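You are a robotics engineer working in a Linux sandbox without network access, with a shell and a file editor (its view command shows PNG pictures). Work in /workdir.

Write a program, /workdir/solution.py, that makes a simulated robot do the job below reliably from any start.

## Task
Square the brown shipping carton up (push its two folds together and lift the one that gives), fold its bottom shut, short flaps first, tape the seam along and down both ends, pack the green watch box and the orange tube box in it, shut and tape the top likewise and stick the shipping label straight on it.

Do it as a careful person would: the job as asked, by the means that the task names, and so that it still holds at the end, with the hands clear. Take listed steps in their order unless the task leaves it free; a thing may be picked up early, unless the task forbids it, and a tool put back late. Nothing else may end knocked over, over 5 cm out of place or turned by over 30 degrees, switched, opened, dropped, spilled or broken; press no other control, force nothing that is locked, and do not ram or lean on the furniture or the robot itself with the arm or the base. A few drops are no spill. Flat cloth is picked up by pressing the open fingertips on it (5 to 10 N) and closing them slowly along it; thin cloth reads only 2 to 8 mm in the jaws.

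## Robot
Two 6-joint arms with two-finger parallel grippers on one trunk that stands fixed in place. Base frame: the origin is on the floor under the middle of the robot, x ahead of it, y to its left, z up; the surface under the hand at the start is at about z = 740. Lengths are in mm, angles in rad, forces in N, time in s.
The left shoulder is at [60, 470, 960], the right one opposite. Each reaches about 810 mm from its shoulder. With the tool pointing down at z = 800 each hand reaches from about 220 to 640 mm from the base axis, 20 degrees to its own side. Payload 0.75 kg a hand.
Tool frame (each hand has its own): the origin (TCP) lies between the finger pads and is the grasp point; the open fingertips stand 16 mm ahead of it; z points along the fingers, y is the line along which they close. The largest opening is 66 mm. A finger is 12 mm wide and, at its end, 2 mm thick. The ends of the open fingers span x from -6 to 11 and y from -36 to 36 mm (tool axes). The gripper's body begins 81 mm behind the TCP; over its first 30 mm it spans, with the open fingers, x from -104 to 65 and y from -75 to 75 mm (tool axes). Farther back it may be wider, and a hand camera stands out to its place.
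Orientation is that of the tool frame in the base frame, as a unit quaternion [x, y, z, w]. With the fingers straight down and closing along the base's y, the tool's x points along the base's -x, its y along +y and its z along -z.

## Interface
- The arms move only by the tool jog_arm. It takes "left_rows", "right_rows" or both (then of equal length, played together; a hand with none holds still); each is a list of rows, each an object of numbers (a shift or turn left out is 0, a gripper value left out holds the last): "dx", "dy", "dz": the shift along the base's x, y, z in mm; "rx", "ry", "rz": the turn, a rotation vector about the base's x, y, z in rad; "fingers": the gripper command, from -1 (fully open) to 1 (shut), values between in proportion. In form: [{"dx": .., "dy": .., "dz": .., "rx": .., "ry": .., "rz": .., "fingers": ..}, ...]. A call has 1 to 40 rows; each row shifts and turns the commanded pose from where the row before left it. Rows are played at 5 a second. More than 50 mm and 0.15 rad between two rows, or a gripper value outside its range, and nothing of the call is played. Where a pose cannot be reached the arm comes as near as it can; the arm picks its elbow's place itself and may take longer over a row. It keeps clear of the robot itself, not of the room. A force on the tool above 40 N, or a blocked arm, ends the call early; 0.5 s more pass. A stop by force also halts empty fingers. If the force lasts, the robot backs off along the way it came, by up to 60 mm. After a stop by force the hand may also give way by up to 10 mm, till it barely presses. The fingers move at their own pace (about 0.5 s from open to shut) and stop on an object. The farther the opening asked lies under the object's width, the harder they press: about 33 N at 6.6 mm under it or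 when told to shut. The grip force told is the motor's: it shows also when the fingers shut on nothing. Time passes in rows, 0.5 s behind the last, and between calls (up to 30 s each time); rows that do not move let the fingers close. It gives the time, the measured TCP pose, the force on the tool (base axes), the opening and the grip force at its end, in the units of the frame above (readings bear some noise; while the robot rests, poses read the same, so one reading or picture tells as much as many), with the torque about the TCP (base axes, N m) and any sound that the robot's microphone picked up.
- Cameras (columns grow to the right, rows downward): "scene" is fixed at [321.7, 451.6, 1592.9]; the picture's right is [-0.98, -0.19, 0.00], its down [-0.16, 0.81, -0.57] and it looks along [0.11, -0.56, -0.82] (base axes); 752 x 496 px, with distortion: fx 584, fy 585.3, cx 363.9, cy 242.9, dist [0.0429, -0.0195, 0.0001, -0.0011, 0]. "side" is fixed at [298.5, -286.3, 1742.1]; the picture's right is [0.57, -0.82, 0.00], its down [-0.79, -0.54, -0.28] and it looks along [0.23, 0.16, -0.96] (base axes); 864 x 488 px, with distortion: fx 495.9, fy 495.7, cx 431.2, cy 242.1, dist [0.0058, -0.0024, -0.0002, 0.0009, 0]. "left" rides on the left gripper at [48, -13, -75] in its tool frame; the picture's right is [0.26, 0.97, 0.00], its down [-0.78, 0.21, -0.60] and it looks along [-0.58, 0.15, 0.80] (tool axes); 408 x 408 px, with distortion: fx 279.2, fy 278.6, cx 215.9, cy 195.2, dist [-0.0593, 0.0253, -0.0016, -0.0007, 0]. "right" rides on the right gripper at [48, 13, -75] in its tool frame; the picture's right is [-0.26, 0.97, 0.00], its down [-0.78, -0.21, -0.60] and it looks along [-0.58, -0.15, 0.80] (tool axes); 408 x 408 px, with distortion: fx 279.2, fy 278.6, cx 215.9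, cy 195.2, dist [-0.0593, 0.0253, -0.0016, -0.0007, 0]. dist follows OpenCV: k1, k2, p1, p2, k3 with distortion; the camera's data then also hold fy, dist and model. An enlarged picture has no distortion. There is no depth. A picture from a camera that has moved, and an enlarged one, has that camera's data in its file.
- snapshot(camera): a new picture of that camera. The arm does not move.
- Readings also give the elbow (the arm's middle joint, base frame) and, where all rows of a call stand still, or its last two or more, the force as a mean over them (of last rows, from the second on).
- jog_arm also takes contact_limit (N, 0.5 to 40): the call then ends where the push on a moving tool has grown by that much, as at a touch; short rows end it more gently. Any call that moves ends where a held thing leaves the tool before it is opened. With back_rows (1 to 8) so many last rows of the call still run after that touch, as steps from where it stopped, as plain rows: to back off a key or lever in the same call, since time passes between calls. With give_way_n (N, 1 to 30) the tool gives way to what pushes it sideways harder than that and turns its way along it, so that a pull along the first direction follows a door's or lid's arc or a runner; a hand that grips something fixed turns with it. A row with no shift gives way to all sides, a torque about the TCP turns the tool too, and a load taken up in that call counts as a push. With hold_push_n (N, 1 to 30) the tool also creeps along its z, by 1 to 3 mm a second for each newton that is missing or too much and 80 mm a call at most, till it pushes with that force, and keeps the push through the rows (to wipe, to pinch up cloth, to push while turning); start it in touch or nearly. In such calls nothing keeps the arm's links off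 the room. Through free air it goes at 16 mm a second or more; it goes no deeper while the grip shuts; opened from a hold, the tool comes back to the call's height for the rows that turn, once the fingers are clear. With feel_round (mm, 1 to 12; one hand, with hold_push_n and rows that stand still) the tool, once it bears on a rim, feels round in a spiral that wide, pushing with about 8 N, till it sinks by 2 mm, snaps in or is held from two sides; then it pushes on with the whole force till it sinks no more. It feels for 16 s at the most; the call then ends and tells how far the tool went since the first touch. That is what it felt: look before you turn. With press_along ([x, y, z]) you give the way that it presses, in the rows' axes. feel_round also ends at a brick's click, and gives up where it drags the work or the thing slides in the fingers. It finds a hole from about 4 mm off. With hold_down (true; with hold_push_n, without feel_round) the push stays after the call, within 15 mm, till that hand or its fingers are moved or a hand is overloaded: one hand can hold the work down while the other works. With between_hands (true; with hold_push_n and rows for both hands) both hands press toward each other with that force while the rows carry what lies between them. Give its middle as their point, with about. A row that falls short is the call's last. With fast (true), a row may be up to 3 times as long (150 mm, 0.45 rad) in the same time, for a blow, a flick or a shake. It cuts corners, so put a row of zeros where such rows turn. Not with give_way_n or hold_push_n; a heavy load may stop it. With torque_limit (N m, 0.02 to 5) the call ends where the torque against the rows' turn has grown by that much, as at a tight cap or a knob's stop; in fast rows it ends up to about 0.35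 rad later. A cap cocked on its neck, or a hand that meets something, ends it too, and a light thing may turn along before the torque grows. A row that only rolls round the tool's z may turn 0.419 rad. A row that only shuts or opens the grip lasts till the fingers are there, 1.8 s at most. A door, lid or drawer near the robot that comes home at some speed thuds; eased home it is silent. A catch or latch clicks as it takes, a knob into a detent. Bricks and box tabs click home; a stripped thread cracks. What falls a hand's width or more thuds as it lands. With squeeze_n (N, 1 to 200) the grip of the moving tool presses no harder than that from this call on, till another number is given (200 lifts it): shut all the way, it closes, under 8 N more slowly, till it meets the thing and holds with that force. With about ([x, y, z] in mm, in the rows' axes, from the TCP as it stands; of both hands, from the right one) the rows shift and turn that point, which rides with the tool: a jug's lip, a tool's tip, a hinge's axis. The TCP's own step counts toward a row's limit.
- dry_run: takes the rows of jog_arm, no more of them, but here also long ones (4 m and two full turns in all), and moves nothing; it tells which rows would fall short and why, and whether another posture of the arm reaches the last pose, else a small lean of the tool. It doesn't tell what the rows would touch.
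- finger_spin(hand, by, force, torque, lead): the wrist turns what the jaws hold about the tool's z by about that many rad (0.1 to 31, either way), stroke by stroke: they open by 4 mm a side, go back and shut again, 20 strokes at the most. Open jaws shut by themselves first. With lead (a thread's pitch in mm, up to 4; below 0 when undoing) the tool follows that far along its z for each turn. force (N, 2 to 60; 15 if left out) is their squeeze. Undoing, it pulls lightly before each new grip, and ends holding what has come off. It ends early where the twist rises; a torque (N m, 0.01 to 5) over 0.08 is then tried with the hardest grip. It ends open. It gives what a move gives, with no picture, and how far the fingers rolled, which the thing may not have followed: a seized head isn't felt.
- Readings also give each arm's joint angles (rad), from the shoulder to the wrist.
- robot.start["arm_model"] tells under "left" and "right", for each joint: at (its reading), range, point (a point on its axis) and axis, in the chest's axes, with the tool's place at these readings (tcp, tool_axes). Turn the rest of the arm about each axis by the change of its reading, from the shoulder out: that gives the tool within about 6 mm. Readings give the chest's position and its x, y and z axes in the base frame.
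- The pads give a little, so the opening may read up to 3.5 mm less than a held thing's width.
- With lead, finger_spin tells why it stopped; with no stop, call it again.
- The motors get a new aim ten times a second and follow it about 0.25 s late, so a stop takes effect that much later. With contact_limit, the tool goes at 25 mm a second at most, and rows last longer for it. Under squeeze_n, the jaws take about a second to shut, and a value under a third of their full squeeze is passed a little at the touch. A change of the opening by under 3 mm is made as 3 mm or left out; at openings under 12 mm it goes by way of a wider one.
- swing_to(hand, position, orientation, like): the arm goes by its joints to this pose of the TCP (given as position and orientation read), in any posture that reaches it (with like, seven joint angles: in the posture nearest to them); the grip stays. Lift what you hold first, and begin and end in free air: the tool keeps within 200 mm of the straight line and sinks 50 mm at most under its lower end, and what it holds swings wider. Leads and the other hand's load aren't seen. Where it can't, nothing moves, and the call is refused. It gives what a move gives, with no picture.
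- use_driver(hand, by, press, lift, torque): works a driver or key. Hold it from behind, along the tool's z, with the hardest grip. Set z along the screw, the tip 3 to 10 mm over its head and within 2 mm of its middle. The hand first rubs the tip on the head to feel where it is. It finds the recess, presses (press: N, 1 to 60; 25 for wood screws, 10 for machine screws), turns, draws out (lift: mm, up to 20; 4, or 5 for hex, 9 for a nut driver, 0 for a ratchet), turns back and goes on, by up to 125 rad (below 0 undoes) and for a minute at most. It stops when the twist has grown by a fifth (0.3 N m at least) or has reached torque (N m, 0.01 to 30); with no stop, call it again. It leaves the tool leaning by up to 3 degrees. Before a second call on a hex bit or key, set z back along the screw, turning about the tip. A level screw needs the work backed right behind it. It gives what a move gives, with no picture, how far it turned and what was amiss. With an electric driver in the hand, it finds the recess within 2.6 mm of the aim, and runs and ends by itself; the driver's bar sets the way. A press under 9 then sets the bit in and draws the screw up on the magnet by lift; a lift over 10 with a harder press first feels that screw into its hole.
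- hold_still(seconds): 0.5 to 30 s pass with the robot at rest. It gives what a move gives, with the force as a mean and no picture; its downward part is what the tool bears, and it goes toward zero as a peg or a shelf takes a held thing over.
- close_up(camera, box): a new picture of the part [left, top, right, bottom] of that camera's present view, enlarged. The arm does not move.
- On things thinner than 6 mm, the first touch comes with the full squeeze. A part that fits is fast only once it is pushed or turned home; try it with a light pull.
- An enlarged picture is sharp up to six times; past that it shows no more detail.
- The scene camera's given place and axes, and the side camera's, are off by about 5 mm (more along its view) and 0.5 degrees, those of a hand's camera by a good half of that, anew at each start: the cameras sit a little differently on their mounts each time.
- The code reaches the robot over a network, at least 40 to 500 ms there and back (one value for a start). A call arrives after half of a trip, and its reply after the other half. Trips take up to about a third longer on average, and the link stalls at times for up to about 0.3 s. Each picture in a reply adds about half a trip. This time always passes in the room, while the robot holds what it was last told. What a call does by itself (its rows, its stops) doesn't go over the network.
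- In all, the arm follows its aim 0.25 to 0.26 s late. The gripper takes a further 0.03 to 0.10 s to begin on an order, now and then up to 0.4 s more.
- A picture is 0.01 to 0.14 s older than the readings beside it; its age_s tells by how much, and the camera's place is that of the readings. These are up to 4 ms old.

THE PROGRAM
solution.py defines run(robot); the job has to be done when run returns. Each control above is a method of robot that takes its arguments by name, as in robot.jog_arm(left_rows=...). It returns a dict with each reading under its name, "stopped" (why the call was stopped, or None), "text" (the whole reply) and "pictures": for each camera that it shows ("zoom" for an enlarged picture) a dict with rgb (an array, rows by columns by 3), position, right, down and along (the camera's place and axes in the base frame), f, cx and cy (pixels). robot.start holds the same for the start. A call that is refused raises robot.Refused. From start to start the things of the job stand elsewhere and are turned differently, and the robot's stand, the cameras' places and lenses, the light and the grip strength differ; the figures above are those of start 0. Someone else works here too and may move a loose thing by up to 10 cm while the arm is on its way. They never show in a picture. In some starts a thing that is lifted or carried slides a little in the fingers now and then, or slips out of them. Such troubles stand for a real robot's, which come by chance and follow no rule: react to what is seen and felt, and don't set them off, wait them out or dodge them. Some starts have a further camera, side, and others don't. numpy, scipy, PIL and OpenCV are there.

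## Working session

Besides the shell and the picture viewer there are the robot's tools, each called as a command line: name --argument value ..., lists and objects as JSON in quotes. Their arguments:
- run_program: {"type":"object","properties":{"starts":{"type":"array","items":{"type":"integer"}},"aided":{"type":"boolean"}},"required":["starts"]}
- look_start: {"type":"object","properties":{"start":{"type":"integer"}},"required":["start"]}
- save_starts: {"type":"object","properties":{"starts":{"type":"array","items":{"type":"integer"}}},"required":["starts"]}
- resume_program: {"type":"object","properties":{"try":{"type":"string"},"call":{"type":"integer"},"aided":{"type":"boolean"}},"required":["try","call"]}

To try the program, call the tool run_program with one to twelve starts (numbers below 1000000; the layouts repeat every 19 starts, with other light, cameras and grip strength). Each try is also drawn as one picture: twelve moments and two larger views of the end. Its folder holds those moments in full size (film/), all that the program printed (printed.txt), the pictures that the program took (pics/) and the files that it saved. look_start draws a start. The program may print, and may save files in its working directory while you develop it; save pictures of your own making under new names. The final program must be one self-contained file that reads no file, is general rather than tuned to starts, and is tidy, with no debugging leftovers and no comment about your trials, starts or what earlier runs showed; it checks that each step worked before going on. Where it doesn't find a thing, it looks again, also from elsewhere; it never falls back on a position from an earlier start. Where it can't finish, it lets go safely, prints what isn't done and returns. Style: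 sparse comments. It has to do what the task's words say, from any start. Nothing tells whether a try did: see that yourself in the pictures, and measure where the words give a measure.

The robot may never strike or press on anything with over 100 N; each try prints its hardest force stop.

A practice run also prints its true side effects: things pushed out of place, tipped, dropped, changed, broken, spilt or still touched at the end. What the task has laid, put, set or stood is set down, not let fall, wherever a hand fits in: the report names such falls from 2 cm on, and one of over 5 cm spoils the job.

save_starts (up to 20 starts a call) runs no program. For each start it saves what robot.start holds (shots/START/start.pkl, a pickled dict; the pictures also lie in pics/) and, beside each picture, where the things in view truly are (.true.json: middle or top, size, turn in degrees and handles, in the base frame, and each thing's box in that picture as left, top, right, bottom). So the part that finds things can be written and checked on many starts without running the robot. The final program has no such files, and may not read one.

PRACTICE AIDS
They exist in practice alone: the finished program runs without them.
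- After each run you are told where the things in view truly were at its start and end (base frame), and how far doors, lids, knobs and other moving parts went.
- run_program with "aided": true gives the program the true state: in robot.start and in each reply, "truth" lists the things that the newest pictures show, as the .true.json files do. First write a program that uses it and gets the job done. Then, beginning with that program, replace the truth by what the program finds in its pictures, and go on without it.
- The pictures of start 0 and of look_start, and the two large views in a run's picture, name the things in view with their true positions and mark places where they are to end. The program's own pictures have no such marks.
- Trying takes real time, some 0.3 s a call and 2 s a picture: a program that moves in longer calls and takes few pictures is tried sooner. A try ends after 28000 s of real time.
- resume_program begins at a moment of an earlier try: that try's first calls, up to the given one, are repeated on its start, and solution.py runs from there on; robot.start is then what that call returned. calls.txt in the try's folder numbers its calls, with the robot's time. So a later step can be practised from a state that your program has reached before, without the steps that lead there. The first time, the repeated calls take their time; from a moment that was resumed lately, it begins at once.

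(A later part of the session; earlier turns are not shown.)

```bash
cd /workdir; wc -l src/*.py; cat src/75_pack.py
```

```text
   122 src/00_geometry.py
   322 src/10_motion.py
   136 src/20_body.py
    75 src/25_things.py
   269 src/28_sight.py
   153 src/30_flat.py
   109 src/50_hands.py
   196 src/55_survey.py
   327 src/60_square.py
   155 src/65_shut.py
   277 src/70_tape.py
   244 src/75_pack.py
   100 src/80_label.py
    65 src/85_job.py
    13 src/90_run.py
  2563 total


INSIDE = 6  # the height of the carton's floor


class Packing(Taping):
    def quarter_roll(self, middle, R0, first):
        """Rolls the carton onto its next face, away from the robot."""
        half = vec(LONG / 2 + CARD, SHORT / 2 + CARD, (HEIGHT + FLAP + CARD) / 2)
        goal, turn = vec(*self.place[:2], 0), wrap(self.place[2] - math.atan2(R0[1, 0], R0[0, 0]))
        steps = [(0, 0, 32), (0, 0, 1)] + [(t, 18, 1) for t in np.linspace(0, 1, 7)] + [(1, 0, 1), (1, 0, 32)]

        def roll(side):
            way = []
            for t, up, off in steps:
                angle = (t + (not first)) * math.pi / 2
                R = rot_z(t * turn) @ R0 @ rot_y(angle)
                centre = (middle + t * (goal - middle)) * (1, 1, 0) + (TABLE + abs(R[2]) @ half + up) * Z
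                a = rad(8) * math.cos(angle)
                hand = frame(R @ vec(0, -side * math.cos(a), -math.sin(a)), R[:, 0] * (side if first else -side))
                way.append(with_point(TIP, centre + R @ vec(-35, side * (half[1] + off), 45 if first else -24), hand))
            return way

        self.clasp(roll, R0[:, 1])
        self.things['bulk'] = block(goal + (TABLE + 108) * Z, rot_z(self.place[2]), (186, 157, 217))

    def turn_over(self):
        x, y, yaw = self.place
        self.stow_gun()
        if self.carton and self.carton.lower[LEFT] < 45:
            self.quarter_roll(self.carton.p, self.carton.R, True)
            self.carton = None
        if not self.carton:
            self.quarter_roll(vec(x, y, 0), rot_z(yaw), False)
            del self.things['bulk']
            self.carton = Carton(vec(x, y, TABLE + HEIGHT + 2), rot_z(yaw), 0, (0, 0, 0, 0), (90, 90, 90, 90))
            self.note('turned')
        self.park(self.left)
        self.see_carton(self.right)

    def grips(self, name, tilts):
        """Ways to hold a box by its long sides, as poses in its own frame, the better ones first."""
        for along, cost in ((-12, 0), (0, 0), (12, 2), (-20, 4)):
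            for tilt in tilts:
                yield with_point(TIP, vec(along, 0, GOODS[name][2] / 2 - 15), fork(-X, 90 - tilt)), cost

    def plan_packing(self, name, floor, spots):
        """The arm and its grip, and where the carton is to stand while it takes the box."""
        self.places, best = self.free_places(), (-99, None)
        cartons = [self.carton] + [self.carton.moved(place) for place in self.places]
        for arm in (self.left, self.right):
            for grip, cost in self.grips(name, (18, 24, 12, 6)):
                if best[0] > 7 - cost:
                    break
                takes = [min(10, self.taking(arm, name, grip, carton)[0]) for carton in cartons]
                if max(takes) < -2:
                    continue
                for j, under in enumerate(cartons):
                    put = self.putting(arm, name, grip, under, floor, spots(arm))[0]
                    for i, take in enumerate(takes):
                        worth = min(take, put) - cost - 3 * (i > 0) - 3 * (i != j) - 0.1 * (i + j)
                        if min(take, put) >= -2 and worth > best[0] and (i == j or (arm is self.left and j > 0)):
                            best = worth, (arm, grip, cartons[i].pose)
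        self.planned((name, round(best[0], 1), best[1] and (best[1][0].name, best[1][1][0], best[1][1][1][:, 2], best[1][2])))
        return best[1]

    def taking(self, arm, name, grip, carton):
        pose, things = self.poses[name], self.around(arm, (name, 'arm', 'carton'), [carton.panels()])
        floor, roll, pitch = self.rests[name]
        centre, B = on_table(pose, (floor + GOODS[name][2] / 2) * Z), rot_z(pose[2]) @ rot(vec(roll, pitch, 0))
        ways = [[(centre + B @ grip[0] + up * Z, B @ grip[1]) for up in (75, 40, 0)] for B in (B, B @ rot_z(math.pi))]
        return max(((*self.rate(arm, way, things, min(66, GOODS[name][1] + 14)), way) for way in ways), key=lambda t: t[0])

    def putting(self, arm, name, grip, carton, floor, spots):
        size, held, tried = GOODS[name], arm.held, []
        arm.held = placed(block(np.zeros(3), np.eye(3), size), -grip[1].T @ grip[0], grip[1].T)
        for x, y, yaw in spots:
            centre, B = carton.at(x, y, 0) * (1, 1, 0) + (floor + size[2] / 2) * Z, carton.R @ rot_z(rad(yaw))
            way = [(centre + B @ grip[0] + carton.R @ vec(0, back * arm.side, up), B @ grip[1]) for back, up in ((35, 945 - floor), (12, 870 - floor), (0, 45), (0, 0))]
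            tried.append((*self.rate(arm, way, carton.panels()[:8], size[1] + 6, enough=10), way, arm.held))
        arm.held = held
        return max(tried, key=lambda t: t[0])

    def holds(self, arm, name):
        return abs(arm.opening - GOODS[name][1]) < 5.5

    def check_grip(self, arm, name):
        if not self.holds(arm, name):
            raise Trouble('the %s box is not in the hand' % name)

    def grasp(self, arm, name, grip):
        rig = self.rig
        arm.tip = np.zeros(3)
        self.park(self.other(arm))
        _, q, way = self.taking(arm, name, grip, self.carton)
        self.travel(arm, q, max(OPEN, 1 - (GOODS[name][1] + 14) / 33))
        self.still_there(name)
        for pose in way[1:]:
            rig.move({arm: [pose]}, step=12)
            rig.settle(arm)
        rig.go(arm, grip=SHUT, rest=7, squeeze_n=10)
        self.note('gripped')
        self.check_grip(arm, name)
        self.hold(arm, self.things.pop(name))
        self.carried = arm, name, way
        return way

    def set_down(self, arm, name, way):
        """Lowers the held box to the last of these poses, and comes back without it."""
        rig = self.rig
        rig.move({arm: way[:-1]}, step=15)
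        rig.settle(arm)
        rig.move({arm: [(way[-1][0] + 12 * Z, way[-1][1])]}, step=10)
        self.note('low')
        rig.move({arm: [(way[-1][0] - 4 * Z, None)]}, step=3, rest=2)
        self.note('set')
        arm.let_go()
        self.carried = None
        rig.go(arm, grip=1 - (GOODS[name][1] + 8) / 33, rest=3, squeeze_n=200)
        rig.move({arm: way[-2::-1]}, step=15)
        self.note('packed')

    def set_back(self):
        arm, name, way = self.carried
        self.travel(arm, arm.solve(*way[0])[0])
        self.set_down(arm, name, way)
        self.lay(name, self.poses[name])

    def pull_clear(self, name, more=solids()):
        """Sets a box that is hemmed in down where there is more room round it."""
        tried = [(min(8, self.taking(arm, name, grip, self.carton.moved(place))[0]) - cost - 3 * (i > 0), arm, grip, place)
                 for i, place in enumerate([self.carton.pose] + self.places) for arm in (self.left, self.right) for grip, cost in self.grips(name, (32, 18, 0))]
        room, arm, grip, place = max(tried, key=lambda t: t[0])
        if room < -6:
            raise Trouble('no hand can take the %s box' % name)
        self.bring_carton(place)
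        board, raised = self.things['board'], self.rests[name][0] > 0
        others = np.concatenate([self.around(arm, (name, 'table', 'arm') + ('board',) * raised), more])
        _, q, way = self.taking(arm, name, grip, self.carton)

        def worth(d):
            middle = on_table(self.poses[name], 5 * Z) + d
            if middle[0] < self.edge + 50 or arm.trace([(p + d, R) for p, R in way], q)[0] < 0.03:
                return -99
            if raised and gaps(block(middle, np.eye(3), (4, 4, 4)), board)[0] > 0:
                return -99
            return gaps(placed(self.things[name], d, np.eye(3)), others)[0] - 0.15 * norm(d)

        d = max(grid((-90, 90), (-90, 90), 0, 15), key=worth)
        self.planned(('pull', name, round(room), d))
        self.grasp(arm, name, grip)
        self.set_down(arm, name, [(way[-1][0] + shift, way[-1][1]) for shift in (14 * Z, d + 14 * Z, d)])
        self.leave(arm, 60 * Z)
        self.lay(name, self.poses[name] + d)

    def see_inside(self, name):
        """The box's place in the carton's frame, or None if it is not in there."""
        self.see_carton(self.right)
        box = self.carton
        for attempt in range(2):
            points = box.p + grid((-70, 70), (-40, 40), -50, 35) @ box.R.T
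            self.watch(self.right, points, 300, attempt > 0, steep=True)
            views, fits = self.views(points), []
            for floor in {INSIDE, INSIDE + GOODS['green'][2] * (name == 'orange')}:
                model = box_model(name, floor)
                shown = [view.without(above(box.panels()[:8], TABLE + floor + GOODS[name][2])) for view in views]
                pose, clear, _ = model.fit(shown, model.search(shown, box.p - (85, 55, 0), box.p + (85, 55, 0), 9, np.radians(range(0, 360, 15))))
                like = model.resemblance(shown, pose)
                self.matched(name, shown, pose, clear, _, like)
                fits += [(like * clear, pose)] * int(like > 0.15 and clear > 0.36)
            if fits:
                return (on_table(max(fits, key=lambda fit: fit[0])[1], 0 * Z) - box.p) @ box.R
        return None

    def pick(self, name, floor, spots):
        for _ in range(3):
            self.park(self.right)
            self.find(name, self.left, 1, 280)
            self.park(self.left)
            plan = self.plan_packing(name, floor, spots)
            if plan:
                break
            self.pull_clear(name)
        else:
            raise Trouble('no hand can put the %s box into the carton' % name)
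        arm, self.grip, place = plan
        self.bring_carton(place)
        way = self.grasp(arm, name, self.grip)
        self.tried.add(name)
        self.rig.move({arm: way[:1]}, step=15, rest=3)
        self.note('lifted')

    def pack(self, name, floor, spots):
        if not self.carried:
            spot = self.see_inside(name) if name in self.tried else None
            if spot is not None:
                return spot
            self.pick(name, floor, spots)
        arm = self.carried[0]
        self.check_grip(arm, name)
        for within in (8, 3) if arm is self.left else ():
            places = [self.carton.pose] + self.places
            rooms = [self.putting(arm, name, self.grip, self.carton.moved(place), floor, spots(arm))[0] - 5 * (i > 0) - 0.1 * i for i, place in enumerate(places)]
            if np.argmax(rooms):
                self.travel(arm, arm.solve(vec(340, 260, 980), arm.goal[1])[0])
                self.bring_carton(places[np.argmax(rooms)], within)
        room, q, way, arm.held = self.putting(arm, name, self.grip, self.carton, floor, spots(arm))
        if room < -4:
            self.set_back()
            raise Trouble('the %s box does not go in' % name)
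        self.park(self.other(arm))
        self.travel(arm, q)
        self.check_grip(arm, name)
        self.carton_still_there()
        self.rig.settle(arm)
        self.set_down(arm, name, way)
        self.park(self.left)
        spot = self.see_inside(name)
        if spot is None:
            raise Trouble('the %s box is not in the carton' % name)
        return spot

    def free_places(self):
        """Places for the carton, from as near to the left arm as the things allow towards the right."""
        things, places = np.concatenate([s for name, s in self.things.items() if name != 'table']), []
        for x in (max(self.edge + 115, 370), max(self.edge + 80, 305)):
            ys = [y for y in range(-50, -330, -5) if gaps(block(vec(x, y, TABLE + 50), np.eye(3), (217, 157, 90)), things)[0] > 12]
            places += [(x, y, 0.0) for y in (ys[:1] if places else ys[::9][:4])]
        return places

    def packed(self, name):
        self.things.pop(name, None)
        self.poses.pop(name, None)

    def pack_green(self):
        """The boxes go one on the other in the middle, where the short flaps pass them."""
        self.stack = self.pack('green', TABLE + INSIDE, lambda arm: [(x, y * arm.side, yaw * arm.side) for yaw in (90, 105) for y in (-17, -8) for x in (0, -6)])
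        self.packed('green')

    def pack_orange(self):
        x, y, _ = self.stack
        self.pack('orange', TABLE + INSIDE + GOODS['green'][2], lambda arm: [(x, np.clip(y, -8, 8), 90 * arm.side)])
        self.packed('orange')
        self.choose_place()
```

```bash
cd /workdir; cat src/10_motion.py
```

```text
class Arm:
    """One arm. Poses are true ones: the readings corrected by err, which the cameras find."""
    UPPER, FORE, HAND = vec(59.55, 0, 300), 300.0, 199.8
    LOW = vec(-3.05, -1.81, 0.035, -3.05, -1.83, -3.05)
    HIGH = vec(3.05, 1.22, 3.10, 3.05, 2.19, 3.05)
    STIFF = vec(80, 480, 400, 65, 85, 15) * 1000  # N mm a rad
    FRICTION = vec(1.7, 10.5, 5, 2.7, 3.3, 2) / 1000

    def __init__(self, name, start):
        self.name = name
        self.side = side = 1 if name == 'left' else -1
        self.shoulder = np.array(start['chest position']) + vec(60, 470 * side, 0)
        self.sign = vec(-side, 1, 1, -side, 1, -side)
        self.err = np.zeros(17)  # joint offsets, base shift, base tilt, camera shift, camera turn
        self.slack = np.zeros(6)
        self.tip = np.zeros(3)  # the point of the tool that presses
        self.let_go()
        self.read(start)
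        self.resync()
        if name in start.get('pictures', {}):
            self.lens = Camera(start['pictures'][name])
            p, R = self.chain(self.q)[:2]
            self.mount = R.T @ (self.lens.pos - p), R.T @ self.lens.R

    def read(self, reply):
        n = self.name
        q = np.array(reply[n + '_joint angles'])[[0, 1, 3, 4, 5, 6]]
        self.q = self.joints(np.array(reply[n + '_position']), Rotation.from_quat(reply[n + '_orientation']).as_matrix(), q)[0]
        if abs(self.q - q).max() > 0.02:
            self.q = q
        self.force = np.array(reply[n + '_force'])
        self.opening, self.squeeze = reply[n + '_opening'], reply[n + '_grip_force']

    def take(self, parts):
        """From now on the hand carries these solids, given in its own frame."""
        self.held, self.width = parts, self.opening

    def let_go(self):
        self.held, self.width = solids(), 0.0
        self.weight = 0.0, np.zeros(3)  # of what it holds, and where that bears

    def resync(self):
        self.bias = np.zeros(6)
        self.aim = self.chain(self.q + self.sag(self.q) + self.FRICTION * self.slack)[:2]
        self.goal_q, self.load = self.q.copy(), np.zeros(3)

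    def chain(self, q):
        a = q * self.sign
        R = rot_z(a[0]) @ rot_y(a[1])
        elbow = self.shoulder + R @ self.UPPER
        R = R @ rot_y(a[2])
        wrist = elbow + R[:, 2] * self.FORE
        R = R @ rot_z(a[3]) @ rot_y(a[4]) @ rot_z(a[5])
        return wrist + R[:, 2] * self.HAND, R, elbow, wrist

    def sag(self, q):
        p, R, elbow, wrist = self.chain(q)
        out = rot_z(q[0] * self.sign[0])[:, 0]
        hand = p + R @ vec(-15, 0, -100) - wrist
        moment = np.cross(hand, -Z) @ unit(wrist - elbow) * self.sign[3]
        return vec(0, -4 - 0.029 * (wrist - self.shoulder) @ out,
                   5.7 - 0.047 * (wrist - elbow) @ out - 0.033 * hand @ out, -0.067 * moment, 0, 0) / 1000

    def jacobian(self, q, tip):
        points = [p + R @ tip for p, R, _, _ in map(self.chain, q + np.vstack([np.zeros(6), 1e-4 * np.eye(6)]))]
        return (np.array(points[1:]) - points[0]).T / 1e-4

    def joints(self, p, R, near):
        """Joint angles for a pose, nearest to near, and the room left to their limits (rad)."""
        d = p - R[:, 2] * self.HAND - self.shoulder
        upper, slant = norm(self.UPPER), math.atan2(self.UPPER[0], self.UPPER[2])
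        c = (d @ d - upper ** 2 - self.FORE ** 2) / (2 * upper * self.FORE)
        bend = math.acos(min(1, max(-1, c)))
        a0 = math.atan2(d[1], d[0])
        a1 = math.atan2(math.hypot(d[0], d[1]), d[2]) - slant
        a1 -= math.atan2(self.FORE * math.sin(bend), upper + self.FORE * math.cos(bend))
        M = (rot_z(a0) @ rot_y(a1 + bend + slant)).T @ R
        both = [self.sign * vec(a0, a1, bend + slant, math.atan2(s * M[1, 2], s * M[0, 2]),
                                s * math.acos(min(1, max(-1, M[2, 2]))), math.atan2(s * M[2, 1], -s * M[2, 0]))
                for s in (1, -1)]
        q = min((near + wrap(q - near) for q in both), key=lambda q: abs(q - near).sum() + 2 * (q[4] * near[4] < 0))
        return q, min((q - self.LOW).min(), (self.HIGH - q).min(), 2 * (1 - c))

    def place(self, q, err=None):
        e = self.err if err is None else err
        p, R = self.chain(q + e[:6])[:2]
        B = rot([e[9], e[10], 0])
        return B @ (p - self.shoulder) + self.shoulder + e[6:9], B @ R

    def solve(self, p, R, near=None):
        e = self.err
        B = rot([e[9], e[10], 0]).T
        near = self.goal_q if near is None else near
        q, room = self.joints(B @ (p - self.shoulder - e[6:9]) + self.shoulder, B @ R, near + e[:6])
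        q = q - e[:6]
        return q, min(room, (q - self.LOW).min(), (self.HIGH - q).min())

    def reaching(self, q, P, tip=np.zeros(3)):
        """The posture with this point of the tool at P and the wrist's joints as they are."""
        q = q.copy()
        for _ in range(6):
            p, R = self.place(q)
            q[:3] += np.linalg.solve(self.jacobian(q, tip)[:, :3], P - p - R @ tip)
        return q

    def trace(self, poses, q):
        """Follows the poses from posture q: the least room to a limit or to a straight wrist (rad), and the last posture."""
        least = 1.0
        for (p0, R0), (p1, R1) in zip(poses[:1] + poses, poses):
            r = unrot(R1 @ R0.T)
            n = math.ceil(max(norm(p1 - p0) / 60, norm(r) / 0.25, 0.5))
            for t in np.arange(1, n + 1) / n:
                q, room = self.solve(p0 + t * (p1 - p0), rot(t * r) @ R0, q)
                least = min(least, room, abs(q[4] + self.err[4]) - 0.25, abs(q[4]) - 0.2)
        return least, q

    def postures(self, poses):
        """The two postures in which these poses can be begun, each with its room."""
        q = self.solve(*poses[0], vec(0, 0.3, 1.3, 0, 1.2, 0))[0]
        other = self.solve(*poses[0], np.r_[q[:3], wrap(q[3] + math.pi), -q[4], wrap(q[5] + math.pi)])[0]
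        return [(q, self.trace(poses, q)[0]) for q in (q, other)]

    def posture(self, poses):
        return max(self.postures(poses), key=lambda t: min(t[1], 0.12) - 0.04 * (t[0][4] < 0))

    def camera(self, q, err=None):
        e = self.err if err is None else err
        p, R = self.place(q, e)
        return p + R @ (self.mount[0] + e[11:14]), R @ rot(e[14:17]) @ self.mount[1]

    @property
    def pose(self):
        return self.place(self.q)

    @property
    def goal(self):
        return self.place(self.goal_q)

    @property
    def point(self):
        return self.pose[0] + self.pose[1] @ self.tip

    @property
    def lag(self):
        return self.goal[0] + self.goal[1] @ self.tip - self.point

    def more(self, axes=np.eye(3), most=20):
        """The load that would make up the tip's present lag along these axes."""
        A = np.atleast_2d(axes)
        J = self.jacobian(self.q, self.tip)
        f = self.load + A.T @ A @ np.linalg.inv(J / self.STIFF @ J.T + 0.2 * np.eye(3)) @ A.T @ A @ self.lag
        along = A.T @ A @ f
        return f - along * max(0, 1 - most / max(norm(along), 1e-6))

    def lead(self, q, load):
        strain = sum(f @ self.jacobian(q, at) for f, at in ((load, self.tip), (self.weight[0] * Z, self.weight[1])) if f.any()) / self.STIFF
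        return self.sag(q) + self.FRICTION * self.slack + strain

    def row(self, q, load):
        """The jog row that brings the joints to q, with their sag and friction made up for."""
        self.slack = np.clip(self.slack + (q - self.goal_q) / 0.002, -1, 1)
        self.bias *= math.exp(-abs(q - self.goal_q).max() / 0.5)
        p, R = self.chain(q + self.lead(q, load) + self.bias)[:2]
        d, r = p - self.aim[0], unrot(R @ self.aim[1].T)
        k = min(1, 49 / max(norm(d), 1), 0.147 / max(norm(r), 0.01))
        self.aim = self.aim[0] + k * d, rot(k * r) @ self.aim[1]
        self.goal_q, self.load = q, load
        return dict(zip(('dx', 'dy', 'dz', 'rx', 'ry', 'rz'), map(float, k * np.r_[d, r])))


class Rig:
    def __init__(self, robot):
        self.robot = robot
        self.arms = {h: Arm(h, robot.start) for h in HANDS}
        self.left, self.right = self.arms['left'], self.arms['right']
        self.fixed = {n: Camera(p) for n, p in robot.start.get('pictures', {}).items() if n not in HANDS}
        self.fixed_err = {n: np.zeros(6) for n in self.fixed}
        self.sounds = []

    def heard(self, reply):
        self.sounds += [word for line in reply.get('text', '').split('\n') if line.startswith('heard') for word in re.findall('rip|snap', line)]
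        if 'left_position' in reply:
            for arm in self.arms.values():
                arm.read(reply)
        return reply

    def play(self, joints, grips=None, loads=None, ramp=3, **options):
        """joints: arm -> joint angles row by row; grips: arm -> gripper value; loads: arm -> force to press with."""
        n = max(map(len, joints.values()))
        share = np.minimum(1, np.arange(1, n + 1) / min(n, ramp))[:, None]
        loads = {arm: (loads or {}).get(arm, arm.load) for arm in joints}
        loads = {arm: f if np.ndim(f) == 2 else arm.load + share * (f - arm.load) for arm, f in loads.items()}
        for first in range(0, n, 40):
            rows = {}
            for arm, qs in joints.items():
                grip = np.broadcast_to((grips or {}).get(arm, np.nan), n)
                rows[arm.name + '_rows'] = [
                    dict(arm.row(qs[min(i, len(qs) - 1)], loads[arm][i]), **({} if np.isnan(grip[i]) else {'fingers': float(grip[i])}))
                    for i in range(first, min(n, first + 40))]
            reply = self.heard(self.robot.jog_arm(**rows, **options))
            why = reply['stopped'] or ('out of reach' if 'out of reach' in reply['text'] else None)
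            if why:
                for arm in self.arms.values():
                    if arm in joints or 'now the measured' in why:
                        arm.resync()
            self.check_loads()
            if why:
                return why
        return None

    def check_loads(self):
        for arm in self.arms.values():
            if arm.opening < 0.4 * arm.width - 0.3:
                arm.let_go()
                raise Trouble('something slipped out of the %s hand' % arm.name)

    def move(self, ways, grips=None, loads=None, step=30, turn=0.1, rest=0, **options):
        """ways: arm -> poses (p, R), joined by straight lines; the arms' lists run in step. A load is one force, or one a pose."""
        at, ends = {arm: arm.goal for arm in ways}, [0]
        joints = {arm: [arm.goal_q] for arm in ways}
        for i in range(max(map(len, ways.values()))):
            legs = {}
            for arm, way in ways.items():
                p, R = (old if new is None else new for old, new in zip(at[arm], way[min(i, len(way) - 1)]))
                legs[arm] = at[arm], p - at[arm][0], unrot(R @ at[arm][1].T)
                at[arm] = np.asarray(p, float), R
            n = max(math.ceil(max(norm(d) / step, norm(r) / turn, 0.01) - 1e-6) for _, d, r in legs.values())
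            for arm, ((p, R), d, r) in legs.items():
                for t in np.arange(1, n + 1) / n:
                    q, room = arm.solve(p + t * d, rot(t * r) @ R, joints[arm][-1])
                    if room < 0 and room < arm.solve(*arm.goal)[1] - 0.01:
                        raise Trouble('the %s hand cannot reach %s' % (arm.name, np.round(p + t * d)))
                    joints[arm].append(q)
            ends.append(ends[-1] + n)
        rows = np.arange(1, ends[-1] + rest + 1)
        loads = {arm: f if np.ndim(f) == 1 else np.column_stack([np.interp(rows, ends, c) for c in np.vstack([arm.load, f]).T])
                 for arm, f in (loads or {}).items()}
        return self.play({arm: qs[1:] + qs[-1:] * rest for arm, qs in joints.items()}, grips, loads, **options)

    def go(self, arm, p=None, R=None, grip=None, **options):
        return self.move({arm: [(p, R)]}, None if grip is None else {arm: grip}, **options)

    def shift(self, arm, d, **options):
        return self.go(arm, arm.goal[0] + d, **options)

    def sweep(self, arm, way, grip=None):
        """way: joint angles, joined by straight lines in joint space."""
        grips, joints, q0 = None if grip is None else {arm: grip}, [], arm.goal_q

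        def towards(a, b):
            fine = [arm.chain(a + (b - a) * t)[:2] for t in np.linspace(0, 1, 9)]
            n = max(max(norm(v[0] - u[0]) / 38, norm(unrot(v[1] @ u[1].T)) / 0.125) for u, v in zip(fine, fine[1:]))
            n = max(1, math.ceil(max(8 * n, abs(b - a).max() / 0.2)))
            return [a + (b - a) * t for t in np.arange(1, n + 1) / n]

        for q1 in way:
            if q0[4] * q1[4] < 0:
                straight = q0 + (q1 - q0) * q0[4] / (q0[4] - q1[4])
                bent = vec(0, 0, 0, 0, math.copysign(0.28, q0[4]), 0)
                why = self.play({arm: joints + towards(q0, straight + bent)}, grips) or self.swing(arm, straight - bent)
                if why:
                    return why
                joints, q0 = [], straight - bent
            joints += towards(q0, q1)
            q0 = q1
        return self.play({arm: joints}, grips)

    def swing(self, arm, q):
        """Goes to q by the joints: the only way through the straight wrist."""
        arm.slack = np.clip(arm.slack + (q - arm.goal_q) / 0.002, -1, 1)
        aimed = q + arm.lead(q, arm.load) + arm.bias
        p, R = arm.chain(aimed)[:2]
        try:
            reply = self.heard(self.robot.swing_to(hand=arm.name, position=p.tolist(), orientation=Rotation.from_matrix(R).as_quat().tolist(),
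                                                   like=np.insert(aimed, 2, 0).tolist()))
        except self.robot.Refused as why:
            raise Trouble('the %s wrist cannot swing over (%s)' % (arm.name, why))
        arm.aim, arm.goal_q = (p, R), q
        if reply['stopped']:
            arm.resync()
        self.check_loads()
        return reply['stopped']

    def settle(self, *arms, within=1.2, tries=3):
        """In free air: close in on the goal."""
        for _ in range(tries):
            off = [a for a in arms if norm(a.pose[0] - a.goal[0]) > within]
            if not off:
                break
            goals = {a: [a.goal_q] for a in off}
            for a in off:
                aimed = a.joints(*a.aim, a.q)[0]
                a.bias = aimed - a.q - a.lead(a.q, a.load)
                a.goal_q = a.q.copy()
            self.play(goals)

    def look(self, name):
        """A picture, with its camera at the true place."""
        cam = Camera(self.heard(self.robot.snapshot(camera=name))['pictures'][name])
        if name in HANDS:
            arm = self.arms[name]
            R = cam.R @ arm.mount[1].T
            cam.q = arm.joints(cam.pos - R @ arm.mount[0], R, arm.q)[0]
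            return cam.at(*arm.camera(cam.q))
        return self.corrected(name, cam)

    def corrected(self, name, cam, err=None):
        e, given = self.fixed_err[name] if err is None else err, getattr(cam, 'given', cam)
        cam = cam.at(given.pos + e[:3], rot(e[3:]) @ given.R)
        cam.given = given
        return cam

    def zoom(self, name, P, half):
        """An enlarged picture from a fixed camera of half mm around P."""
        cam = self.corrected(name, self.fixed[name])
        h, w = cam.rgb.shape[:2]
        s = min(half * cam.K[0, 0] / norm(P - cam.pos), h / 2)
        u, v = np.clip(cam.project(P), s, (w - s, h - s))
        box = [int(u - s), int(v - s), int(u + s), int(v + s)]
        return self.corrected(name, Camera(self.heard(self.robot.close_up(camera=name, box=box))['pictures']['zoom']))
```

```bash
cd /workdir; cat src/70_tape.py; cat src/85_job.py src/90_run.py
```

```text
GUN_GRIP, GUN_HOLD = vec(-47, -18, -8), rot_z(rad(-5)) @ fork(X, 49)  # the handle's end bears sideways on the camera's housing
END, TOP, LEG, LAST = LONG / 2 + CARD + 8, CARD + 8, -52, -97  # the way of the roller's axis round the carton
UPRIGHT, LOW = 72, 24  # the gun's tilt


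def gun_pose(roller, G):
    return roller + G @ (GUN_GRIP - ROLLER), G @ GUN_HOLD


def handle_course(cam):
    """The direction of the gun's handle, from its two outlines right before this camera, or None. All in the gun's frame as it was gripped."""
    L = np.log(cv2.GaussianBlur(cam.rgb.astype(np.float32), (0, 0), 1) + 12)
    tones = np.dstack([L[..., 0] - L[..., 2], 2 * L[..., 1] - L[..., 0] - L[..., 2], L.mean(2)])
    gx, gy = (cv2.Sobel(tones, -1, *d, scale=1 / 8) for d in ((1, 0), (0, 1)))
    tensor, red, planes = [(a * b).sum(2) for a, b in ((gx, gx), (gx, gy), (gy, gy))], ramp(tones[..., 1], 0, -0.3), []
    for edge, slopes, side in ((vec(-40, -18, 18), (-35, 60), 1), (vec(-66, -8, -18), (-80, -35), -1)):
        tried = corners(range(-45, 46), np.radians(np.arange(*slopes, 0.7)))
        for _ in range(2):
            c, s = np.cos(tried[:, 1:]), np.sin(tried[:, 1:])
            out = side * np.stack([s, c], 2)
            P = cam.project(edge) + out * tried[:, :1, None] + np.stack([-c, s], 2) * np.linspace(0, 140, 29)[:, None]
            xx, xy, yy = (sample(image, P) for image in tensor)
            strength = np.sqrt(np.maximum(0, 7 * (xx * s * s + 2 * xy * s * c + yy * c * c) - 6 * (xx + yy)))
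            score = (strength / (strength + 0.05) + 0.25 * sample(red, P - 30 * out, 0) - 0.5 * sample(red, P + 6 * out, 0)).mean(1)
            tried = tried[score.argmax()] + corners(np.linspace(-1, 1, 9), np.linspace(-0.012, 0.012, 9))
        if score.max() < 0.6:
            return None
        planes.append(np.cross(*cam.rays(P[score.argmax(), [0, -1]])))
    course = np.cross(*planes)
    return course / course[0]


class Taping(Shutting):
    gun_home, gun_out, sealed, swivel = None, False, False, 0.0

    def rolling(self, x, z, tilt, y=0):
        """The hand's pose with the middle of the roller at this point of the carton."""
        return gun_pose(self.carton.at(x, y, z), self.carton.R @ rot_y(rad(tilt)) @ rot(X * math.pi / 2))

    def gauge(self):
        """The gun swivels in the fingers. This finds how far that has taken the roller to the left."""
        cam = self.rig.look('right')
        p, R = self.right.place(cam.q)
        G = R @ GUN_HOLD.T
        course = handle_course(cam.at((cam.pos - p) @ G + GUN_GRIP, G.T @ cam.R))
        if course is not None and norm(course[1:]) < 0.22:
            self.swivel = course[2] * (GUN_GRIP - ROLLER)[0]

    def over_gun(self, pose, heights, aside=0):
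        """Postures above the gun's handle. The wrist is nearly straight there, so it keeps its bend."""
        right = self.right
        p, R = gun_pose(on_table(pose, ROLLER + vec(0, aside, 29)), rot_z(pose[2]))
        grip = p, rot_z(-aside / 100) @ R
        q, room = max((right.solve(*grip, vec(0, 0.3, 2, 0.5 * s, 0.5 * s, 0)) for s in (-1, 1)), key=lambda t: min(t[1], 0.1))
        if room < 0:
            raise Trouble('the tape gun is out of reach')
        return [right.reaching(q, grip[0] + up * Z) for up in heights]

    def to_gun(self, pose):
        """The way down to the gun's handle, if it is free."""
        with contextlib.suppress(Trouble):
            way = self.over_gun(pose, (130, 105, 80, 60, 45, 34, 24, 15, 7, 0), 4)
            if not self.gun_out or abs(pose[2]) < 0.8 and clearance(self.right, way, self.around(self.right, ('gun', 'table')), 66).min() > 8:
                return way
        return None

    def slide_gun(self, pose):
        """Takes a gun that lies awkwardly from above and slides it towards its place."""
        rig, right, ts = self.rig, self.right, np.linspace(0, 1, 9)
        right.tip, things = np.zeros(3), self.around(right, ('gun', 'table'))
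        paths = [pose + np.outer(ts, (x - pose[0], y - pose[1], wrap(-pose[2]))) + np.outer(np.sin(math.pi * ts), bulge)
                 for x, y in ((520, -440), (460, -440), (520, -520)) for bulge in corners((0, -70, 70), (0, -70), (0, -0.7, 0.7))]
        paths.sort(key=lambda path: -sum(min(15, gaps(placed(SHAPES['gun'], on_table(p, 0 * Z), rot_z(p[2])), things).min()) for p in path))

        def slide(k, x, pitch, flip):
            way = [(on_table(p, vec(x, GUN_GRIP[1], 28)), fork(rot_z(p[2])[:, 0], pitch, flip)) for p in paths[k]]
            return [(way[0][0] + 80 * Z, way[0][1])] + way

        options = [(k, x, pitch, flip) for k in range(0, 12, 2) for x in (-52, -100) for pitch in (85, 105, 65, 125) for flip in (1, -1)]
        option, way, q = self.choose(right, slide, options, things, opening=55, enough=12)
        self.travel(right, q, -0.7)
        rig.settle(right)
        rig.move({right: way[1:2]}, step=10)
        rig.go(right, grip=SHUT, rest=6, squeeze_n=12)
        rig.go(right, grip=SHUT, rest=3, squeeze_n=200)
        if 17 < right.opening < 27:
            rig.move({right: [(p + 4 * Z, R) for p, R in way[2:]]}, step=15, turn=0.08)
            self.lay('gun', paths[option[0]][-1])
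        rig.go(right, grip=-0.7, rest=4)
        self.leave(right, 90 * Z)
        self.find('gun', right, 1, 380)

    def take_gun(self):
        rig, right = self.rig, self.right
        pose = self.find('gun', right, 1, 380)
        if not self.gun_out and (self.gun_home is None or norm((pose - self.gun_home)[:2]) > 30):
            self.gun_home = pose
        if self.to_gun(pose) is None:
            self.slide_gun(pose)
        way = self.to_gun(self.poses['gun'])
        if way is None:
            raise Trouble('the tape gun is out of reach')
        self.travel(right, way[0], OPEN)
        self.still_there('gun', 17, 0.35)
        for part in (way[1:5], way[5:8]):
            rig.play({right: part})
            rig.settle(right)
        rig.play({right: way[8:]})
        rig.go(right, grip=SHUT, rest=6, squeeze_n=12)
        if rig.go(right, grip=SHUT, rest=3, squeeze_n=200):
            rig.go(right, grip=SHUT, rest=4)
        if not 17 < right.opening < 27:
            raise Trouble('the tape gun was missed')
        right.take(placed(GUN, -GUN_HOLD.T @ GUN_GRIP, GUN_HOLD.T))
        right.weight = 4.0, GUN_HOLD.T @ (vec(10, 0, 0) - GUN_GRIP)
        right.tip = GUN_HOLD.T @ (ROLLER - GUN_GRIP)
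        del self.things['gun']
        self.gun_out = True
        rig.play({right: way[::-1]})
        self.note('gun')

    def roll(self, x, z, tilt, push, steer=Y, press=0 * X, y=0, **options):
        """Tells where the roller has got to. The way is trimmed by the hand's lag along the steered axes, and by the gun's play along the pressed one."""
        right, box = self.right, self.carton
        for _ in range(3):
            give, aim = self.give, vec(x, y - self.swivel, z)
            p, R = self.rolling(x, z, tilt, aim[1])
            if self.rig.move({right: [(p + box.R @ (self.trim * steer + give * press), R)]}, loads={right: box.R @ vec(push[0], 0, push[1])}, step=6, turn=0.05, **options):
                raise Trouble('the tape gun was held up')
            at = (right.point - box.p) @ box.R
            self.trim = np.clip(self.trim + 0.7 * (aim - at), -25, 25) * steer
            self.give = np.clip((at - aim) @ press + 3, 0, 30)
            self.gauge()
            self.note('%d %d %d' % (x, z, tilt))
            if self.give < give + 4 or x == LAST:
                break
        return at

    def begin_tape(self):
        """Up the far wall and round its edge. The tape is heard to come off the roll where it takes, and to snap where it is lost."""
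        rig, left, right, box = self.rig, self.left, self.right, self.carton
        roll = functools.partial(self.roll, y=5)  # the left flap stands a little proud, and the roller must get onto it
        self.trim, self.give, self.swivel = np.zeros(3), 0, 0.0
        self.travel(right, right.solve(*self.rolling(END + 28, LEG - 10, 80, 2), vec(0.8, 0.3, 1.5, 1, 1, 1.5))[0])
        rig.settle(right)
        rig.move({left: [(None, None)]}, loads={left: box.R @ vec(4, 0, -23)})
        self.gauge()
        self.note('ready')
        roll(END, LEG, 80, (-4.5, 0), Y + Z, -X, rest=3)
        rig.sounds.clear()
        for z, tilt in ((-36, 78), (-20, 75)):
            roll(END, z, tilt, (-4.5, 0), Y + Z, -X)
        if rig.sounds[-1:] != ['rip']:
            self.leave(right, (20 + self.give) * box.R[:, 0], 35 * box.R[:, 0] + 100 * Z)
            return False
        rig.sounds.clear()
        wall = roll(END, -5, UPRIGHT, (-4.5, 0), Y + Z, -X)[0] + 2
        self.trim -= 10 * Y  # as the wall's push ends, the arm springs to the left
        roll(wall + 2, 6, UPRIGHT, (-6, 0), Y + Z)
        self.trim -= 3 * Y
        at, up = roll(wall + 1, TOP + 5, UPRIGHT, (-5, 0), Y + Z), 5
        while at[0] > wall - 17 and up < 28:
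            at, up = roll(wall - 8, TOP + up, UPRIGHT, (-3, 0), Y + 0.7 * Z), up + 4
        unbroken = 'snap' not in rig.sounds
        rig.sounds.clear()
        roll(wall - 10, TOP, UPRIGHT, (-3, -8))
        self.trim += 5 * Y
        if roll(70, TOP, UPRIGHT, (-2, -7), Y, -Z)[0] < 80 and unbroken and set(rig.sounds) == {'rip'}:
            return True
        self.leave(right, (25 + self.give) * Z + 15 * box.R[:, 0], 100 * Z + 30 * box.R[:, 0])
        return False

    def along_seam(self):
        """The gun stays upright for as long as the arm allows, since that pries least at the fingers."""
        rig, left, box, roll = self.rig, self.left, self.carton, self.roll
        way = [(None, None), (left.goal[0] + 18 * Z, None)] + [self.pressing(*ASIDE, up, 35, *self.holding) for up in (18, 0, 0)]
        rig.move({left: way}, loads={left: [0 * Z] * 4 + [box.R @ vec(-2, 0, -20)]}, step=8, rest=2)
        self.note('aside')
        rig.sounds.clear()
        turn = next((x for x in np.arange(-END - 16, -30, 4) if norm((box.at(x, 0, 0) - self.right.shoulder)[:2]) > 368), -30)
        for x in np.linspace(70, max(turn, LAST), 6)[1:]:
            roll(x, TOP, UPRIGHT, (-2, -6), Y, -Z)
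        self.lower_gun(turn)
        for x in np.linspace(turn, LAST, 3) if turn > LAST + 8 else ():
            roll(x, TOP, LOW, (-2, -6), Y, -Z)
        return 'snap' not in rig.sounds and rig.sounds.count('rip') > 3

    def lower_gun(self, x):
        """Turns the gun from upright to low about the hovering roller. The wrist passes through straight, and near the shoulder."""
        rig, right, z = self.rig, self.right, TOP + 20
        spot = self.carton.at(x, 0, z)
        rig.move({right: [(right.goal[0] + (spot[2] - right.point[2]) * Z, None), self.rolling(x, z, UPRIGHT)]}, loads={right: 0 * Z}, step=8)
        q0 = right.goal_q
        q1 = right.solve(*self.rolling(x, z, LOW), q0 * (1, 1, 1, 1, -1, 1))[0]

        def bent(angle):
            return right.reaching(q0 + (q1 - q0) * (q0[4] - angle) / (q0[4] - q1[4]), spot, right.tip)

        if (rig.play({right: [bent(a) for a in np.linspace(q0[4], 0.16, 12)]}) or rig.swing(right, bent(-0.16))
                or rig.play({right: [bent(a) for a in np.linspace(-0.16, q1[4], 14)]})):
            raise Trouble('the tape gun was held up')
        rig.settle(right)
        self.trim, self.give = np.zeros(3), 0
        self.gauge()
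        self.note('after')

    def down_near_wall(self):
        """Pressed on this wall, the gun swivels to the right in the fingers, so it is aimed to the left."""
        rig, right, box = self.rig, self.right, self.carton
        roll = functools.partial(self.roll, tilt=LOW)
        for z in (TOP + 16, -4):
            roll(-END - 16, z, push=(0, 0), steer=Y + Z, y=6)
        self.give = 0
        roll(-END, -4, push=(7.5, -1), press=X, y=6)
        joined = 'snap' not in rig.sounds
        rig.sounds.clear()
        for z in (-19, -34, LEG + 4):
            roll(-END, z, push=(7.5, -1), press=X)
        self.note('near leg')
        laid = rig.sounds[:1] == ['rip']
        self.leave(right, -(25 + self.give) * box.R[:, 0] - 4 * Z, -(30 + self.give) * box.R[:, 0] + 100 * Z)
        self.note('taped')
        return joined and laid

    def put_gun_back(self):
        rig, right = self.rig, self.right
        way = self.over_gun(self.gun_home, (130, 110, 90, 70, 52, 37, 25, 20, 15, 10, 5, 0))
        self.travel(right, way[0])
        rig.play({right: way[1:7]})
        rig.settle(right, within=3)
        right.let_go()
        rig.play({right: way[7:] + way[-1:] * 2})
        self.note('gun down')
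        rig.go(right, grip=OPEN, rest=4)
        rig.play({right: way[::-1]})
        self.lay('gun', self.gun_home)
        self.gun_out = False

    def stow_gun(self):
        if self.gun_out:
            self.take_gun()
            self.put_gun_back()

    def run_tape(self):
        left, right = self.left, self.right
        self.stow_gun()
        self.bring_carton(self.place, 25)
        if self.carton.lower[LEFT] < 45 and self.carton.upper[LEFT] < 12:
            self.crease(55, {right: LEFT})
            self.see_carton(right)
        self.fold_long_flaps()
        self.hold_seam()
        for _ in range(3):
            self.take_gun()
            begun = self.begin_tape()
            self.sealed = begun and self.along_seam() & self.down_near_wall()
            self.taped(self.sealed)
            self.put_gun_back()
            if begun:
                break
        self.release_seam()
        self.park(left)
        self.see_carton(right)

    def tape_shut(self):
        for _ in range(3):
            if not self.sealed:
                self.run_tape()
            sealed, self.sealed = self.sealed, False
            if sealed and self.carton.upper.min() > 80:
                return
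        raise Trouble('the tape does not run all along the seam')

    def taped(self, *what):
        pass


class Job(Labelling):
    def steps(self):
        def shut(end):
            return [('fold the far short flap of the ' + end, lambda: self.fold_short_flap(FAR)),
                    ('fold the near short flap of the ' + end, lambda: self.fold_short_flap(NEAR)),
                    ('fold the long flaps of the %s and tape them' % end, self.tape_shut)]

        return [('find the things', self.survey), ('square the carton', self.square), *shut('bottom'),
                ('turn the carton over', self.turn_over), ('open its top', self.splay),
                ('pack the green box', self.pack_green), ('pack the orange box', self.pack_orange), *shut('top'),
                ('stick the label on', self.label), ('put the tape gun back and clear the hands', self.finish)]

    def finish(self):
        self.stow_gun()
        self.park(self.right)

    def free(self, arm):
        """Takes a hand off the work. It keeps a box that it carries, and puts the gun back."""
        if self.carried and self.carried[0] is arm:
            if self.holds(*self.carried[:2]):
                return self.leave(arm, max(0, TABLE + 230 - arm.point[2]) * Z)
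            self.carried = None
        if arm.weight[0] and arm.opening > 15:
            self.leave(arm, 60 * Z)
            return self.put_gun_back()
        arm.let_go()
        if arm is self.left and self.on_seam:
            return self.release_seam()
        if arm.point[2] < TABLE + 280:
            grip = {arm: max(OPEN, 1 - (arm.opening + 20) / 33)} if arm.opening > 1 and arm.squeeze > 3 else None
            self.rig.move({arm: [(None, None)]}, grip, {arm: 0 * Z}, rest=2, squeeze_n=200)
            self.leave(arm, 15 * Z - 30 * arm.goal[1][:, 2], 70 * Z - 60 * arm.goal[1][:, 2])

    def recover(self, why):
        for arm in (self.right, self.left):
            self.free(arm)
        empty = [arm for arm in (self.left, self.right) if not len(arm.held)]
        for arm in empty:
            self.park(arm)
        if self.carton:
            self.see_carton(empty[-1])

    def persist(self, step, tries=8):
        trouble = None
        for _ in range(tries):
            try:
                self.retrying = trouble is not None
                if trouble:
                    self.recover(trouble)
                return step()
            except (Trouble, self.rig.robot.Refused) as why:
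                trouble = why
        raise trouble

    def give_up(self):
        """Sets a carried box back where it was taken, and clears the hands."""
        if self.carried:
                self.set_back()
        for act in (self.free, self.park):
            for arm in (self.right, self.left):
                    act(arm)


def run(robot):
    job = Job(robot)
    steps = job.steps()
    for i, (_, step) in enumerate(steps):
        try:
            job.persist(step)
        except Exception as why:
            job.give_up()
            print('Stopped: %s. Not done: %s.' % (why, '; '.join(name for name, _ in steps[i:])))
            return
    print('The carton is packed, taped and labelled.')
```

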